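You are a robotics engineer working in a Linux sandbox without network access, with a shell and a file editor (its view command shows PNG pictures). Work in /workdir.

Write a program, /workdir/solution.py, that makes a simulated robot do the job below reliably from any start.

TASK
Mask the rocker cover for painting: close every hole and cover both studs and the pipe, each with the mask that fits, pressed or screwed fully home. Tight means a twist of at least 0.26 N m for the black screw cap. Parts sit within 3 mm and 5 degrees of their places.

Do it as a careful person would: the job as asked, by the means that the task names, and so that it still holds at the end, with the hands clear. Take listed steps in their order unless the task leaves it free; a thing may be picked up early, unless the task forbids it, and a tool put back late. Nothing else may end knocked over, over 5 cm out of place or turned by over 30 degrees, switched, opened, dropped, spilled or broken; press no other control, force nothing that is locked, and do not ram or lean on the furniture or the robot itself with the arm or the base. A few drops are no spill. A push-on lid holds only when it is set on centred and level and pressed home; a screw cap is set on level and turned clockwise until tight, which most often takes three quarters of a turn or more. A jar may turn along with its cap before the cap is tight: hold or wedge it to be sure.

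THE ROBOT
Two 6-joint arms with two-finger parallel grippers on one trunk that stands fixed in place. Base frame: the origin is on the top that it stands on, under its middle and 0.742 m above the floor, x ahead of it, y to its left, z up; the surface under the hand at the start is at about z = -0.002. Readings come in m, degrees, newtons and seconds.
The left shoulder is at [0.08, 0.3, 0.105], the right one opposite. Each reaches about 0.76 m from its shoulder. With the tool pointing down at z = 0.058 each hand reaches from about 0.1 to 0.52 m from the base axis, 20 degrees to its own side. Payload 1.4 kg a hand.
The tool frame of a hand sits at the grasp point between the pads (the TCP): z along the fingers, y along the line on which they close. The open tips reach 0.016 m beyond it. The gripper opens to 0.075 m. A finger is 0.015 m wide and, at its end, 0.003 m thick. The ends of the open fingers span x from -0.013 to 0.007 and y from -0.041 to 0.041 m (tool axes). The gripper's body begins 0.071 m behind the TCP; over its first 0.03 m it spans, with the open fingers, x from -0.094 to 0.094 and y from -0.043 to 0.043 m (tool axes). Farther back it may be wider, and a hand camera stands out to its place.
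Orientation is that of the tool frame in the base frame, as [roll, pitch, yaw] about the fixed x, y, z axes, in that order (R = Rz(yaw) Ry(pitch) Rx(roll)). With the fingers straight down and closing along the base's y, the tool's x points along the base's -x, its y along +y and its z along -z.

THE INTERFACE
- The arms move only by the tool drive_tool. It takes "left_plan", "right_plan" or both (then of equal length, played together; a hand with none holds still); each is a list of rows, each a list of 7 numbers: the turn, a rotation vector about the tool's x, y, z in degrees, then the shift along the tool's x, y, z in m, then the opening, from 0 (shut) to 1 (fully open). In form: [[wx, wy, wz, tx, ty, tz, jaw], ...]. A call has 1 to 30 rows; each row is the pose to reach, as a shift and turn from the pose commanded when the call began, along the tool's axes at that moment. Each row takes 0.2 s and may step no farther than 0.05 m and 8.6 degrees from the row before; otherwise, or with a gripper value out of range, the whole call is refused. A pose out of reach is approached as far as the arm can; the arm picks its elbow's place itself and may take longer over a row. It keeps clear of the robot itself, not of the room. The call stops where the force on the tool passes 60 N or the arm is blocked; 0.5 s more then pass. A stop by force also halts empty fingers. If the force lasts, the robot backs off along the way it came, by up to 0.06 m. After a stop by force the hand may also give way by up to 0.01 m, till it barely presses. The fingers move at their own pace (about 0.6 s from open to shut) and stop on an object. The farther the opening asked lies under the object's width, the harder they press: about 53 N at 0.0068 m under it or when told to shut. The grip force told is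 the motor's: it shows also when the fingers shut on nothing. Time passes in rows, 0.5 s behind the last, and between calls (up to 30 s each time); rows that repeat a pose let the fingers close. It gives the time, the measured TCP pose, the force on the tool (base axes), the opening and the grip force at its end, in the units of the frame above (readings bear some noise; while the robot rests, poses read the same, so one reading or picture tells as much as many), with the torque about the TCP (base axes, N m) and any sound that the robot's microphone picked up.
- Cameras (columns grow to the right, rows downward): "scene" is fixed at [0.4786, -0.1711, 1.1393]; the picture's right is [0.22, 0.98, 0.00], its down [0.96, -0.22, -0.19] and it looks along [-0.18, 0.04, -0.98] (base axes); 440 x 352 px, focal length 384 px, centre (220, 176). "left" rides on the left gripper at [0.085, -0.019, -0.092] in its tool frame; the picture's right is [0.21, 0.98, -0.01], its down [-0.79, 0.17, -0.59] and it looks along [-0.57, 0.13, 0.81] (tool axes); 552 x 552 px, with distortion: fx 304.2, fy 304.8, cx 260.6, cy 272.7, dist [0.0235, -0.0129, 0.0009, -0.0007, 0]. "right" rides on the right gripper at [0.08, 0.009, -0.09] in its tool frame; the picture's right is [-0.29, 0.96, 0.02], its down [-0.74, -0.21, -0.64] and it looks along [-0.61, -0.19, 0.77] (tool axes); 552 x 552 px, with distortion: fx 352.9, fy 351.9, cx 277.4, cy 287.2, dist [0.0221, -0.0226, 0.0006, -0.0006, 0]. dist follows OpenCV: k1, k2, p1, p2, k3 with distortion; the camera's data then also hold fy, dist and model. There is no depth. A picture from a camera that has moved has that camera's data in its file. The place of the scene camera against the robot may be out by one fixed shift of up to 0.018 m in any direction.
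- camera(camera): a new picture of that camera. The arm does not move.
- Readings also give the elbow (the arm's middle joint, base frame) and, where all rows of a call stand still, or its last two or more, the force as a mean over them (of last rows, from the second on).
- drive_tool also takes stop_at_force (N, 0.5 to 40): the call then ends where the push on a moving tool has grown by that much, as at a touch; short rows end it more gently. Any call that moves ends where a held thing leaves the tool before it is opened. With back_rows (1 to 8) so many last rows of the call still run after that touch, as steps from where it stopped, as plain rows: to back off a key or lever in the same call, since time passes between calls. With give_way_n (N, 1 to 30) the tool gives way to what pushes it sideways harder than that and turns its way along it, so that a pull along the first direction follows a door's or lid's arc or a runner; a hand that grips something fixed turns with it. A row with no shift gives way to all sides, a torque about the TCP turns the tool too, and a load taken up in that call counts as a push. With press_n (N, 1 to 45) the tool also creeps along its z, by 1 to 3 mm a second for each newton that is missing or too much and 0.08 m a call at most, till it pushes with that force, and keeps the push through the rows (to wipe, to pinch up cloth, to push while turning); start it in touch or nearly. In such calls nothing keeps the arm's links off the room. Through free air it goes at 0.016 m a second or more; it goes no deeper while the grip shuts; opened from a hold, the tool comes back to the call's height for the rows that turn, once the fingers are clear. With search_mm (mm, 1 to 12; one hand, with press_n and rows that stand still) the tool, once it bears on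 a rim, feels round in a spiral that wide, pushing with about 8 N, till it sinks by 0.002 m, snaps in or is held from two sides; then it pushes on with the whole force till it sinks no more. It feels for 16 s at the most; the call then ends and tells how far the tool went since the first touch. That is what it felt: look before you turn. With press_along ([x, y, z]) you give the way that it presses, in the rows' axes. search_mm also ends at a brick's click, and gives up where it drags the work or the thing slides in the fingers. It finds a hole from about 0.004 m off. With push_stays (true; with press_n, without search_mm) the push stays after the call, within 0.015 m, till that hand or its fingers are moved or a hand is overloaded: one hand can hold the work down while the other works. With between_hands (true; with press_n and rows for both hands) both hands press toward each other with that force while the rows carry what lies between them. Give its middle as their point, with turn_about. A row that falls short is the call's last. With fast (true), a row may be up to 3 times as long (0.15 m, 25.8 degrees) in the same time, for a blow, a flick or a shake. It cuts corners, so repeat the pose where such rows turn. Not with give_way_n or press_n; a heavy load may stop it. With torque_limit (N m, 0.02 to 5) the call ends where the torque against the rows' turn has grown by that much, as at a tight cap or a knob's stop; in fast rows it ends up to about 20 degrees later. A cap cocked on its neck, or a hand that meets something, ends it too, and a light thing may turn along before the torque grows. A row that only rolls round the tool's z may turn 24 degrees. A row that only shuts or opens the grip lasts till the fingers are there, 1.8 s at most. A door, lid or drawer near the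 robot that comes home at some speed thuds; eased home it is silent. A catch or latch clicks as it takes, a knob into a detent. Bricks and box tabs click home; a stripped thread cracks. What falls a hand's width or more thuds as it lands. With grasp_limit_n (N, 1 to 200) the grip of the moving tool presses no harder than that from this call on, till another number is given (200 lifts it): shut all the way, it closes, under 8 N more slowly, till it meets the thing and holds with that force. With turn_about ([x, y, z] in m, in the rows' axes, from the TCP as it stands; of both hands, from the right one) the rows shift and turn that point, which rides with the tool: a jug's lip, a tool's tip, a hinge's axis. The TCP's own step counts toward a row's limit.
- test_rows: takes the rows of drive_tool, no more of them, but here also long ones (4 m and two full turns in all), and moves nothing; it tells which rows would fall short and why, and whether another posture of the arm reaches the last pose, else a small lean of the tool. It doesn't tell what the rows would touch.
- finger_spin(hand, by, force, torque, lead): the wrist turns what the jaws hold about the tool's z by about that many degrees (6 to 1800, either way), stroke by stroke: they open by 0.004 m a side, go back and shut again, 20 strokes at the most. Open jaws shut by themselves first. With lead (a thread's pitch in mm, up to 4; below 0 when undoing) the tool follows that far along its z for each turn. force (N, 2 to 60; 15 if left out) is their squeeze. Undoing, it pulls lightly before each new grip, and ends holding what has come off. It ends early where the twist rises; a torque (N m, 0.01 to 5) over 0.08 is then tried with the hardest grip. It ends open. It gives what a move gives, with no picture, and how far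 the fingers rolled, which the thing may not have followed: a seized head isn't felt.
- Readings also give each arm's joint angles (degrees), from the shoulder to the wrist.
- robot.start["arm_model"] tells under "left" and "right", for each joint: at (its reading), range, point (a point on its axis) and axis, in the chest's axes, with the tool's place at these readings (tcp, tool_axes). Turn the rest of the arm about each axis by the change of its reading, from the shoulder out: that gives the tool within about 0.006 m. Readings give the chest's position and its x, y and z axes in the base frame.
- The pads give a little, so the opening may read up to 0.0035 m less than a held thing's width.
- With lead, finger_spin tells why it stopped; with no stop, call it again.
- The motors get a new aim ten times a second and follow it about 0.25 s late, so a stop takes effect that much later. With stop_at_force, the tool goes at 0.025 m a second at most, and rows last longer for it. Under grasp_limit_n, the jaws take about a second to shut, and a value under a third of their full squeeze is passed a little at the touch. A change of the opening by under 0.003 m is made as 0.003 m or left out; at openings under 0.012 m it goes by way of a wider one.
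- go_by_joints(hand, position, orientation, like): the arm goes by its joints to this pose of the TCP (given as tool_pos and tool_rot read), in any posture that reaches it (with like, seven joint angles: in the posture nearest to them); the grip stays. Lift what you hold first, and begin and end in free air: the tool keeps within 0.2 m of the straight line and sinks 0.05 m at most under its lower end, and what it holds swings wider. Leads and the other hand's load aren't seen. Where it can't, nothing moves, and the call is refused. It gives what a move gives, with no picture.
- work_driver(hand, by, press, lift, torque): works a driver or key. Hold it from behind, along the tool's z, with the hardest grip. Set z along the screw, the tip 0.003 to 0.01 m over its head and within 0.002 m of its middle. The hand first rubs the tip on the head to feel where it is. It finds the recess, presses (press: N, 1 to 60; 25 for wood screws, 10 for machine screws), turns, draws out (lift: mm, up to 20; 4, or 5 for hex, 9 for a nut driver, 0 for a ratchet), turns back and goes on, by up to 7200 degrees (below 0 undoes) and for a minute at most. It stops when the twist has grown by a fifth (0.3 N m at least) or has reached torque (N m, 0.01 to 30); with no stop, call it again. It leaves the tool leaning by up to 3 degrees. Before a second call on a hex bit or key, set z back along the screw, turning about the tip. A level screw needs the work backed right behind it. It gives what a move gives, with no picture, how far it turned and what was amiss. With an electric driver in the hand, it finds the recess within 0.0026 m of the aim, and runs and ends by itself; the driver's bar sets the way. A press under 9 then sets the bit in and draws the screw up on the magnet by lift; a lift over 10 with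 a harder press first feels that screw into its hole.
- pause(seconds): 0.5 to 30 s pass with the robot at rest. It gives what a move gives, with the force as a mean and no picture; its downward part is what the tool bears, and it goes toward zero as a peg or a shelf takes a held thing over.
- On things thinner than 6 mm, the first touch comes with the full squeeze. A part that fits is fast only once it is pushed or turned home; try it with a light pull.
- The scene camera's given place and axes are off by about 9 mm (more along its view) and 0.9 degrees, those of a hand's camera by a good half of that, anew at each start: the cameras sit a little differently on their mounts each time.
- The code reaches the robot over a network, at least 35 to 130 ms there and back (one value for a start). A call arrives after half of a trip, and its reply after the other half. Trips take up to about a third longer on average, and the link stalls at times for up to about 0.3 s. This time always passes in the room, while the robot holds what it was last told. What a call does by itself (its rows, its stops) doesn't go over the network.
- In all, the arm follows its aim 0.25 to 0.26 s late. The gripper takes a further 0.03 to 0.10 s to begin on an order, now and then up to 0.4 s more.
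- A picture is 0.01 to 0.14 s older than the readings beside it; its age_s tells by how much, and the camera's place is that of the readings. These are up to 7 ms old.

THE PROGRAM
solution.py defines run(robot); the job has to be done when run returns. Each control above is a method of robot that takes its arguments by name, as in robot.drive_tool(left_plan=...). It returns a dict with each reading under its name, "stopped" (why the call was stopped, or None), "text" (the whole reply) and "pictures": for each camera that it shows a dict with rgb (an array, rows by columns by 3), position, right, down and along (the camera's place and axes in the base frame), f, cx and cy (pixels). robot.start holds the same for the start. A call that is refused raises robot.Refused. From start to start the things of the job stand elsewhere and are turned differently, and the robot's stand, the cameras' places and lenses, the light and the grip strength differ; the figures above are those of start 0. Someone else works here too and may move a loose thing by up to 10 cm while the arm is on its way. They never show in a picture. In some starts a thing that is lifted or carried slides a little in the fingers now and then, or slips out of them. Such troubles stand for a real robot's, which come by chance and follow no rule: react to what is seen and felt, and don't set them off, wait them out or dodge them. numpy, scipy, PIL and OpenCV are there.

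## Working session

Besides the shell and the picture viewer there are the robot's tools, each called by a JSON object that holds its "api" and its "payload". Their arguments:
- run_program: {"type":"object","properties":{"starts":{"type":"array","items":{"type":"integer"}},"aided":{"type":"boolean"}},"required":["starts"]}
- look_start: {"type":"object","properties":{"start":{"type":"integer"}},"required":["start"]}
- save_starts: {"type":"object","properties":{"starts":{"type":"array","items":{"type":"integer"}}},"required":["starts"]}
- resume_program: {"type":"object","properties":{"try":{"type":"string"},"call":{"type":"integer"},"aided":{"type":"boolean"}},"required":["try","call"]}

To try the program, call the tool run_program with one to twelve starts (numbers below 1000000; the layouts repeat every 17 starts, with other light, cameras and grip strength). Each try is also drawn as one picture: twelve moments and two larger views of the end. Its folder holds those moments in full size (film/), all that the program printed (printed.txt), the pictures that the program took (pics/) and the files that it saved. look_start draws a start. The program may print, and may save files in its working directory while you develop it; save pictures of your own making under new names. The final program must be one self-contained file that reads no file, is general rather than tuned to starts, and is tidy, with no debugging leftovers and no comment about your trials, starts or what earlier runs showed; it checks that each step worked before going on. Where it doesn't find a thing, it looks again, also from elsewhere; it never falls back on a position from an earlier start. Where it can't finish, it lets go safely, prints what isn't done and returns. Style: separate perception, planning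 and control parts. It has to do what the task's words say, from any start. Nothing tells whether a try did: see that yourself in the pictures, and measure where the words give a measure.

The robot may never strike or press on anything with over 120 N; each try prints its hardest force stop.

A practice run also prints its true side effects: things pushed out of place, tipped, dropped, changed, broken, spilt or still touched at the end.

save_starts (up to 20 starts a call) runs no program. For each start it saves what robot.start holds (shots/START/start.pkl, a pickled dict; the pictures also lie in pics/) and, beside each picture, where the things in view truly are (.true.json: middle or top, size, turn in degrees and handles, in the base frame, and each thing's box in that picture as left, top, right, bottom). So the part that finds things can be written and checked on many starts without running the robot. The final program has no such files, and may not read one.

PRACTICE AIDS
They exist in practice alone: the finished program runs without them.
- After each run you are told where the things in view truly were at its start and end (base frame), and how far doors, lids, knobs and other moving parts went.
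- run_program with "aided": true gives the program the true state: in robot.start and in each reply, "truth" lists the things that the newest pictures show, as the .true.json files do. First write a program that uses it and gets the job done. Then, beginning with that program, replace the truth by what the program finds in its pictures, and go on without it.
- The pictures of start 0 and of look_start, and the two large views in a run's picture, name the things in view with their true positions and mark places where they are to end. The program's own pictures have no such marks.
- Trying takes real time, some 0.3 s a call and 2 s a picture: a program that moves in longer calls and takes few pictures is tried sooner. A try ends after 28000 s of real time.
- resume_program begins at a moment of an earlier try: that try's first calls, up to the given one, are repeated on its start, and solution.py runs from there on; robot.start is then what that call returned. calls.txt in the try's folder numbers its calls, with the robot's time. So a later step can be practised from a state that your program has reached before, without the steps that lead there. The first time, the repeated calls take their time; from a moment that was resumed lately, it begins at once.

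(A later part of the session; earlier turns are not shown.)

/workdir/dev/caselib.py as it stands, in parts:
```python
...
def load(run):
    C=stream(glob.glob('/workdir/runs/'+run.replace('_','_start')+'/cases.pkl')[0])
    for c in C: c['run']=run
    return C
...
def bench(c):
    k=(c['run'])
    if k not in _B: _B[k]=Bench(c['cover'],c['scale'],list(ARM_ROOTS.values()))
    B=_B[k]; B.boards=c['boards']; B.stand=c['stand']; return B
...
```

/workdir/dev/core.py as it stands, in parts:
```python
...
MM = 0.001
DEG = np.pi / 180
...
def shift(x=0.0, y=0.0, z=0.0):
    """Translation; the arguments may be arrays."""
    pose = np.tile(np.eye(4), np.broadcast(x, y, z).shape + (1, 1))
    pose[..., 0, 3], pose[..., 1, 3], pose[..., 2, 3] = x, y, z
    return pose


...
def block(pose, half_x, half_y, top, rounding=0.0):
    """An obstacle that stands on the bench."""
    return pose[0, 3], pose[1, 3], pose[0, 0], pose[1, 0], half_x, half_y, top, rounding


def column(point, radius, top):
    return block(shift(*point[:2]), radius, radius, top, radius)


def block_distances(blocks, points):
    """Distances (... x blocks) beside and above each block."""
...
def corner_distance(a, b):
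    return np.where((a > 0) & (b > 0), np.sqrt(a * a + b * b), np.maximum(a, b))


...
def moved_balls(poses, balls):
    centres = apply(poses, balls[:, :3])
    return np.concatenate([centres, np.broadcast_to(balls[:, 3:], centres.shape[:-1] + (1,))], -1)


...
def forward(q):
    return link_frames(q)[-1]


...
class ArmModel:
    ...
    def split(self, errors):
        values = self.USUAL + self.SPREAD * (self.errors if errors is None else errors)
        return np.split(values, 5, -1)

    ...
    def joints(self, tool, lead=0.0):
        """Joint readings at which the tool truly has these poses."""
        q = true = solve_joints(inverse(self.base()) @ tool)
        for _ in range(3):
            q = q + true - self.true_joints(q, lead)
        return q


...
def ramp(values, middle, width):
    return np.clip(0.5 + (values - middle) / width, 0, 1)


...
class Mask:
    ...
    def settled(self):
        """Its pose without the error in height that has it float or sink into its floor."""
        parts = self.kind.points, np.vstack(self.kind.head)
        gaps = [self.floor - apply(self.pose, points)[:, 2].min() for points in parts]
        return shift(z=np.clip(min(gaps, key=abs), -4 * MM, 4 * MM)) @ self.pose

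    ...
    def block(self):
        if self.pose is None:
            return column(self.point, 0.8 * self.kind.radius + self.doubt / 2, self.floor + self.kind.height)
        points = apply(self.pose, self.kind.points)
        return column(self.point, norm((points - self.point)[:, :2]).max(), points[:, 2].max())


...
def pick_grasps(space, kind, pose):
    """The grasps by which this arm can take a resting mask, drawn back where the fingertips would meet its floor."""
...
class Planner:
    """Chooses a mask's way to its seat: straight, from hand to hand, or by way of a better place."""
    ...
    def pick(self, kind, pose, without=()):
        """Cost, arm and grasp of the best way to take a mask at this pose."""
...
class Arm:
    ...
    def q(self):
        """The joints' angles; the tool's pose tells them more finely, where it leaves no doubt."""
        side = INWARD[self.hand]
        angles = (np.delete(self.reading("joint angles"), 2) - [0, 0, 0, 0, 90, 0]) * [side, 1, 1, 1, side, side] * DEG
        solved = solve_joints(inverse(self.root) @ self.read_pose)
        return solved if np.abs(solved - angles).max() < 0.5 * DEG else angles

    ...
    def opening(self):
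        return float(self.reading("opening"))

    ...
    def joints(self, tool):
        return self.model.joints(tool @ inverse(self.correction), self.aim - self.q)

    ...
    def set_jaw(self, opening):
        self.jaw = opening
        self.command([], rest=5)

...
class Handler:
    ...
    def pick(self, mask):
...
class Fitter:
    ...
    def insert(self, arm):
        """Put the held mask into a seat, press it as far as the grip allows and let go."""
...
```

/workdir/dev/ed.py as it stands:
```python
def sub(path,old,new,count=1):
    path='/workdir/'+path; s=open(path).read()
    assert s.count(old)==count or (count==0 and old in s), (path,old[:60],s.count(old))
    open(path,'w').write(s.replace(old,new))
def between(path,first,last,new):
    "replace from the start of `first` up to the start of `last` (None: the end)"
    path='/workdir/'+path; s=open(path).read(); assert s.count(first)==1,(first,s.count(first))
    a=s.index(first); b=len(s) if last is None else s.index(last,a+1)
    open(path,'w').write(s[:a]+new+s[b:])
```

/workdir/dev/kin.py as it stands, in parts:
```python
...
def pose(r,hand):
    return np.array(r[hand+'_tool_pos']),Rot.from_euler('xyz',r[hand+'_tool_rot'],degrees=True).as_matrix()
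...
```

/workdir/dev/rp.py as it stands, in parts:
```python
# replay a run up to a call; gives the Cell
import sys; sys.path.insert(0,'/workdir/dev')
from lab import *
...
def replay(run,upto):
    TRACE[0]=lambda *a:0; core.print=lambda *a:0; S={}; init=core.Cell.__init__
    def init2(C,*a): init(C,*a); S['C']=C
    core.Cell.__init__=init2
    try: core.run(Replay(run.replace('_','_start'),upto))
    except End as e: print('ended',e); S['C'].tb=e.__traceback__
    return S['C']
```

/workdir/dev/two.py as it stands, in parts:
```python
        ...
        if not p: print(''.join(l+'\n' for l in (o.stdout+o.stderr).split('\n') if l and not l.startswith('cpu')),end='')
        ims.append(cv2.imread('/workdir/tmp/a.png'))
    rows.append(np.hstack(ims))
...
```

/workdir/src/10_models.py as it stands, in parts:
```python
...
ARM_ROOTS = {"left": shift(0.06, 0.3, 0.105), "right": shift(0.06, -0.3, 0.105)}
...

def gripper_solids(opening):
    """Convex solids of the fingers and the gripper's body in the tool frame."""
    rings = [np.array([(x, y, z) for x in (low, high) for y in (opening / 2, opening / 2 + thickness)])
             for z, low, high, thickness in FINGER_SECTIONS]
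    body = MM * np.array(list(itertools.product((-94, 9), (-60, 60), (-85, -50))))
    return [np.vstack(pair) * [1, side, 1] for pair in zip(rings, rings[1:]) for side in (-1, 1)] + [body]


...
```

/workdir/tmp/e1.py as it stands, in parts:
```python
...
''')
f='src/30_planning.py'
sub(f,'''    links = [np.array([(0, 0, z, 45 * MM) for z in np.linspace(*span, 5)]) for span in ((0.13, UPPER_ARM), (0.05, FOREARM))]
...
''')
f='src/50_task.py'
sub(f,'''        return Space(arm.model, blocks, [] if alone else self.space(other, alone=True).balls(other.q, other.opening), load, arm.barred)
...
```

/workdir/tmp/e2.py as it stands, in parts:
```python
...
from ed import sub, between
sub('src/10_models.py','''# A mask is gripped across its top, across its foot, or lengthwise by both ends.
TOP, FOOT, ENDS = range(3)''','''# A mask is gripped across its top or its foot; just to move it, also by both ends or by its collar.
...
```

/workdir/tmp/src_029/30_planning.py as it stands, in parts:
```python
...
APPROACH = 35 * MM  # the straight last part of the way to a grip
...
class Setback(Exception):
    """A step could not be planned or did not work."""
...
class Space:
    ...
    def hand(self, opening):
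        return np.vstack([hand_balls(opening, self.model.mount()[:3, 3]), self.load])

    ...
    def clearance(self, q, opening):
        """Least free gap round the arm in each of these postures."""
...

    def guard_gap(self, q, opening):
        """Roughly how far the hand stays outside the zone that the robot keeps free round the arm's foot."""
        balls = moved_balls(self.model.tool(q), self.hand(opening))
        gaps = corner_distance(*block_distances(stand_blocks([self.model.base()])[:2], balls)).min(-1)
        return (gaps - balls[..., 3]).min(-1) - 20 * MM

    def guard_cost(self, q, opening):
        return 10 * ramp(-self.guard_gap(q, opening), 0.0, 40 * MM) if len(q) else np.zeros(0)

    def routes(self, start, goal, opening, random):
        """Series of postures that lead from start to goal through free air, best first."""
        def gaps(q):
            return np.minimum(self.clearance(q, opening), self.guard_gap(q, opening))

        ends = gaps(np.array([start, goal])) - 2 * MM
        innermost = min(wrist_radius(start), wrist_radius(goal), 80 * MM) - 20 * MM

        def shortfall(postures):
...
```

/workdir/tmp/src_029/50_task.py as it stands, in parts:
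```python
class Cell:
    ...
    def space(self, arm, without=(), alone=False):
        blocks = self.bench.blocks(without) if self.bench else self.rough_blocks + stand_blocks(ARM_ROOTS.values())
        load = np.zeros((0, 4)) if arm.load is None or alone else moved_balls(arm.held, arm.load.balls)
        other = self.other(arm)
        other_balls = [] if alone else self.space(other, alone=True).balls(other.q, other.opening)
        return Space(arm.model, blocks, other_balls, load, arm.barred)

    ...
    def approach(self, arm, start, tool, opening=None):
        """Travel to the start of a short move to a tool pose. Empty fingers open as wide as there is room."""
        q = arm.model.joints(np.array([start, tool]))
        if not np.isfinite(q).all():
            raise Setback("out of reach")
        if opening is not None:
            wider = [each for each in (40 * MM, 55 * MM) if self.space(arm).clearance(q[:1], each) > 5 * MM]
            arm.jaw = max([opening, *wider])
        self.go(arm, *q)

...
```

```bash
cd /workdir && cat > tmp/e3.py <<'E'
import sys; sys.path.insert(0,'dev')
from ed import sub, between
sub('src/10_models.py','''def gripper_solids(opening):''','''# Roughly the zones from which the robot's own guard keeps the hands, as their joints read.
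GUARDED = ([block(root, 0.045, 0.115, 0.06, 0.045) for root in ARM_ROOTS.values()]
           + [column(root[:3, 3], 0.06, 0.15) for root in ARM_ROOTS.values()] + [column((-0.005, 0), 0.052, 0.07)])


def gripper_solids(opening):''')
between('src/30_planning.py','    def guard_gap(self','    def routes(self','''    def guard_gap(self, q, opening):
        """How far the hand stays outside the guarded zones."""
        balls = moved_balls(self.model.root @ forward(q), self.hand(opening))
        return (corner_distance(*block_distances(GUARDED, balls)).min(-1) - balls[..., 3]).min(-1)

    def guard_cost(self, q, opening):
        return 16 * ramp(-self.guard_gap(q, opening), 0.0, 30 * MM) if len(q) else np.zeros(0)

''')
sub('src/50_task.py','''            wider = [each for each in (40 * MM, 55 * MM) if self.space(arm).clearance(q[:1], each) > 5 * MM]
            arm.jaw = max([opening, *wider])
''','''            arm.jaw = max([opening, *filter(has_room, (40 * MM, 55 * MM))])
            if not has_room(arm.opening):
                arm.set_jaw(arm.jaw)
''')
sub('src/50_task.py','''        q = arm.model.joints(np.array([start, tool]))
        if not np.isfinite(q).all():
            raise Setback("out of reach")
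''','''        space, q = self.space(arm), arm.model.joints(np.array([start, tool]))

        def has_room(width):
            return space.clearance(q[:1], width) > 5 * MM and not space.guard_cost(q, width).any()

        if not np.isfinite(q).all():
            raise Setback("out of reach")
''')
E
python tmp/e3.py; sh dev/build.sh; cat > dev/snap.py <<'E'
# snap.py RUN CALL : replays with the code of that run, pickles the Cell to tmp/cell.pkl
import sys,importlib.util; sys.path.insert(0,'/workdir/dev')
spec=importlib.util.spec_from_file_location('core','/workdir/runs/%s/core_used.py'%sys.argv[1].replace('_','_start')); m=importlib.util.module_from_spec(spec); sys.modules['core']=m; spec.loader.exec_module(m)
from rp import *
C=replay(sys.argv[1],int(sys.argv[2])); C.robot=C.tb=None
for a in C.arms: a.robot=None
pickle.dump(C,open('/workdir/tmp/cell.pkl','wb'))
E
time python dev/snap.py 030_113 795; cat > tmp/p1.py <<'E'
import sys; sys.path.insert(0,'/workdir/dev')
from lab import *
C=pickle.load(open('tmp/cell.pkl','rb')); m=[m for m in C.bench.masks if m.pose is not None and m.kind.colour=='yellow'][0]; print(m.point)
for arm in C.arms:
    sp=C.space(arm,(m,),alone=True); g=pick_grasps(sp,m.kind,m.settled)
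    for part in range(4):
      for i in np.flatnonzero(g.part==part)[:4]:
        T=m.settled@g.pose[i]; q=arm.model.joints(np.array([T@shift(z=-APPROACH),T])); print(arm.hand,part,round(g.cost[i],1),round(g.pitch[i]/DEG),round(g.opening[i]/MM),(q[1]/DEG).round(),(sp.guard_gap(q,g.opening[i])/MM).round(),(sp.guard_gap(q,.055)/MM).round())
c,arm,g=Planner(C).pick(m.kind,m.settled,(m,)); print(c,arm.hand,g.part,g.pitch/DEG)
E
python tmp/p1.py
```

```text
ended (796, 'drive_tool')
[0.08 0.17 0.01]
left 0 42.7 100 18 [-52.   4. 136.  71.   1. -87.] [15. -3.] [ -1. -19.]
left 0 42.8 90 18 [-44.   6. 137.  70.   7. -80.] [16. -2.] [ -0. -18.]
left 0 45.5 80 18 [-36.   9. 138.  69.  12. -73.] [16. -1.] [  1. -17.]
left 0 47.5 120 18 [ -72.   -3.  138.   72.  -11. -108.] [ 7. -6.] [ -9. -23.]
left 1 9.1 90 21 [-76.  -6. 138.  64.  19.  67.] [10.  1.] [ -4. -11.]
left 1 9.2 80 21 [-84.  -1. 135.  65.  13.  60.] [12.  1.] [ -2. -12.]
left 1 9.6 100 14 [-65.   4. 134.  70.  28.  80.] [18.  6.] [ 1. -9.]
left 1 9.8 100 21 [-67.  -8. 140.  64.  26.  75.] [9. 1.] [ -6. -12.]
left 2 11.8 0 38 [-59.   4. 135.  61.  14.  -5.] [16.  3.] [17.  3.]
left 2 15.2 0 45 [-59.  -8. 141.  56.  13.  -8.] [ 2. -3.] [ 2. -3.]
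left 2 15.4 0 38 [-58.  15. 129.  66.  15.  -3.] [21.  3.] [22.  4.]
left 2 20.5 0 45 [-61. -20. 147.  53.  11. -11.] [-16. -13.] [-16. -13.]
left 3 21.3 100 23 [-56.  -7. 142.  68.   3. -93.] [ 9. -4.] [ -6. -18.]
left 3 23.5 110 23 [ -69.  -17.  145.   67.   -5. -107.] [  1. -10.] [-12. -22.]
left 3 25.9 110 23 [ -66.   -6.  139.   70.   -3. -102.] [ 9. -4.] [ -5. -19.]
left 3 27.6 90 23 [-46.  -6. 143.  66.   9. -83.] [ 8. -3.] [ -7. -18.]
right 0 42.4 100 18 [ 74.  39.  83.  37. -24.  48.] [16. -3.] [  0. -19.]
right 0 42.8 90 18 [ 73.  48.  69.  52. -31.  42.] [16. -2.] [  0. -18.]
right 0 46.1 120 18 [82. 29. 96. 25.  1. 54.] [11. -4.] [ -6. -21.]
right 0 46.2 80 18 [ 71.  62.  46.  73. -36.  35.] [16. -3.] [  0. -19.]
right 2 16.9 0 45 [ 77.  35.  88.  35. -37. -38.] [31.  5.] [32.  7.]
right 2 21.2 0 45 [ 80.  40.  75.  49. -29. -39.] [22. -4.] [23. -1.]
right 3 19.0 120 30 [86. 32. 88. 37.  8. 53.] [ 4. -7.] [ -7. -19.]
right 3 20.1 110 23 [83. 39. 76. 49.  0. 51.] [ 6. -4.] [ -9. -19.]
right 3 20.7 100 23 [ 78.  41.  75.  49. -15.  48.] [11. -3.] [ -4. -18.]
right 3 25.0 110 23 [80. 33. 88. 36. -8. 52.] [12. -3.] [ -3. -18.]
11.481138035140097 left 1 90.0
real	1m2.818s
user	1m5.918s
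sys	0m0.764s
```

```bash
cd /workdir && grep -n "go_by" runs/029_start101/calls.txt | tr '\n' ';'; cat > dev/pics.py <<'E'
# pics.py RUN SIZE COLS first last : the program's own pictures between two call numbers (tries without the wrapper)
import sys,glob,cv2,numpy as np
run='/workdir/runs/'+sys.argv[1].replace('_','_start'); S,C,a,b=map(int,sys.argv[2:6]); ims=[]
for n,f in sorted((int(f.split('/')[-1].split('_')[0]),f) for f in glob.glob(run+'/pics/*.png')):
    if a<=n<=b:
        im=cv2.resize((255*(cv2.imread(f)/255.)**.8).astype('u1'),(S,S),interpolation=cv2.INTER_AREA); cv2.putText(im,f.split('/')[-1][:-4],(2,13),0,.45,(255,255,255)); ims.append(im)
ims+=[ims[0]*0]*(-len(ims)%C); cv2.imwrite('/workdir/tmp/a.png',np.vstack([np.hstack(ims[i:i+C]) for i in range(0,len(ims),C)])); print(len(ims))
E
tail -2 runs/029_start101/calls.txt; ls runs/029_start101/pics | sort -n | tail -1; awk '{print $4}' runs/029_start101/calls.txt | sort | uniq -c
```

```text
528:528 675.0 s go_by_joints;529:529 675.7 s go_by_joints;657:657 831.5 s go_by_joints;658:658 832.8 s go_by_joints;686:686 865.5 s go_by_joints;687:687 866.7 s go_by_joints;989:989 1318.7 s go_by_joints;990:990 1320.0 s go_by_joints;1061:1061 1408.7 s go_by_joints;1062:1062 1409.9 s go_by_joints;1090:1090 1456.0 s go_by_joints;1091:1091 1457.3 s go_by_joints;1140:1140 1526.4 s go_by_joints;1141:1141 1527.1 s go_by_joints;1159:1159 1553.8 s go_by_joints;1160:1160 1554.6 s go_by_joints;1203 1605.3 s test_rows
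1204 1609.9 s drive_tool
1272_right.png
    203 camera
    820 drive_tool
     16 go_by_joints
    165 test_rows
```

```bash
cd /workdir && python dev/pics.py 029_start101 256 6 1075 1165
```

```text
Traceback (most recent call last):
  File "/workdir/dev/pics.py", line 7, in <module>
    ims+=[ims[0]*0]*(-len(ims)%C); cv2.imwrite('/workdir/tmp/a.png',np.vstack([np.hstack(ims[i:i+C]) for i in range(0,len(ims),C)])); print(len(ims))
          ~~~^^^
IndexError: list index out of range
```

View /workdir/tmp/a.png

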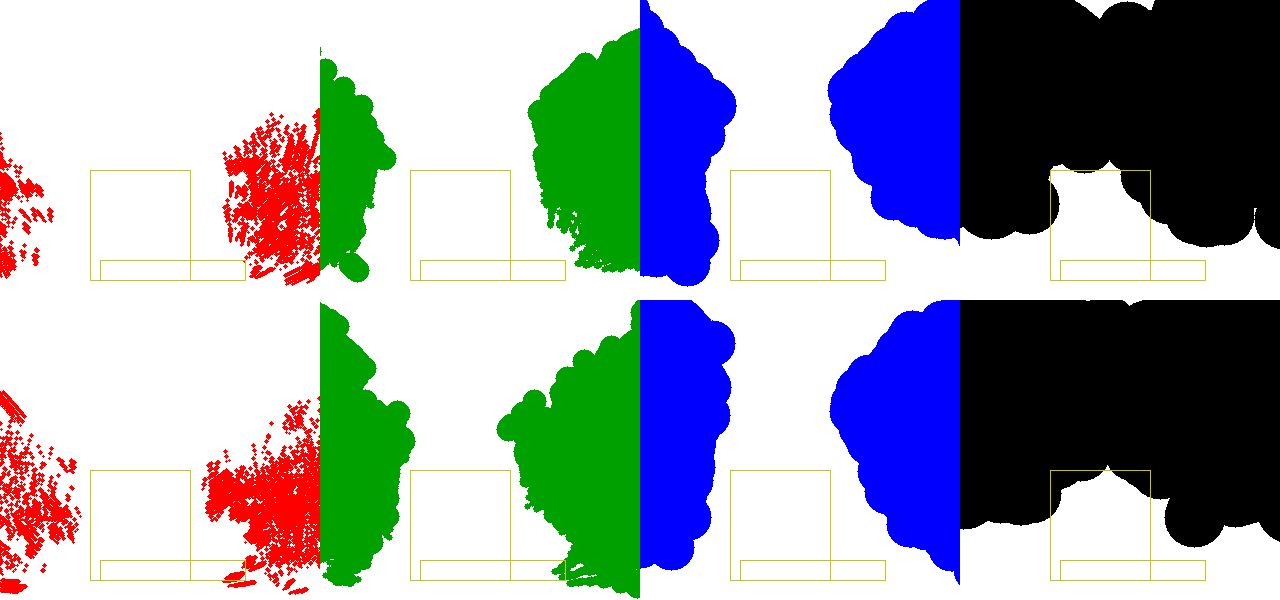

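```bash
cd /workdir && ls runs/029_start101/pics | grep png | sort -n | sed 's/_\(.\).*/\1/' | tail -110 | tr '\n' ' '; sed -n '1000,1100p' runs/029_start101/calls.txt | awk '{printf "%s%s ", substr($4,1,1), ($4=="camera"?$1:"")}'
```

```text
613r 624r 629l 635r 650r 653r 659r 661r 670r 675r 679r 682r 695r 698r 701r 714r 716r 717s 720r 724r 743r 751r 752l 764l 766l 767s 774r 777l 780l 787l 791l 794l 798l 804l 805r 818r 823r 831r 839r 842r 845r 852r 858r 859l 867l 877l 878r 888r 894r 904r 913r 916r 919r 926r 932r 933l 940l 949l 950r 962r 967r 975r 982r 987l 990l 998l 1004l 1005r 1016r 1022r 1030r 1037r 1043l 1048r 1058r 1064r 1065l 1076l 1078l 1079s 1085r 1091s 1095r 1108r 1119r 1124r 1132r 1147l 1153r 1162r 1165r 1171r 1172l 1183l 1185l 1186s 1192r 1195r 1201l 1204l 1214l 1220l 1221r 1235r 1240r 1249r 1253r 1257r 1260r 1272r d d d d d d d d c1008 d c1010 c1011 t d d t d c1017 t d t d d c1023 t d d c1027 t d t t t t t t t t t d c1040 t t t t t t t t t d c1051 t d d d c1056 d d d d g g d c1064 t d d d d d d d d t d t d d c1079 t d t d c1084 d d d d d g g d c1093 t d c1096 t d t d 
```

```bash
cd /workdir && python dev/pics.py 029_101 300 5 1119 1185
```

```text
15
```

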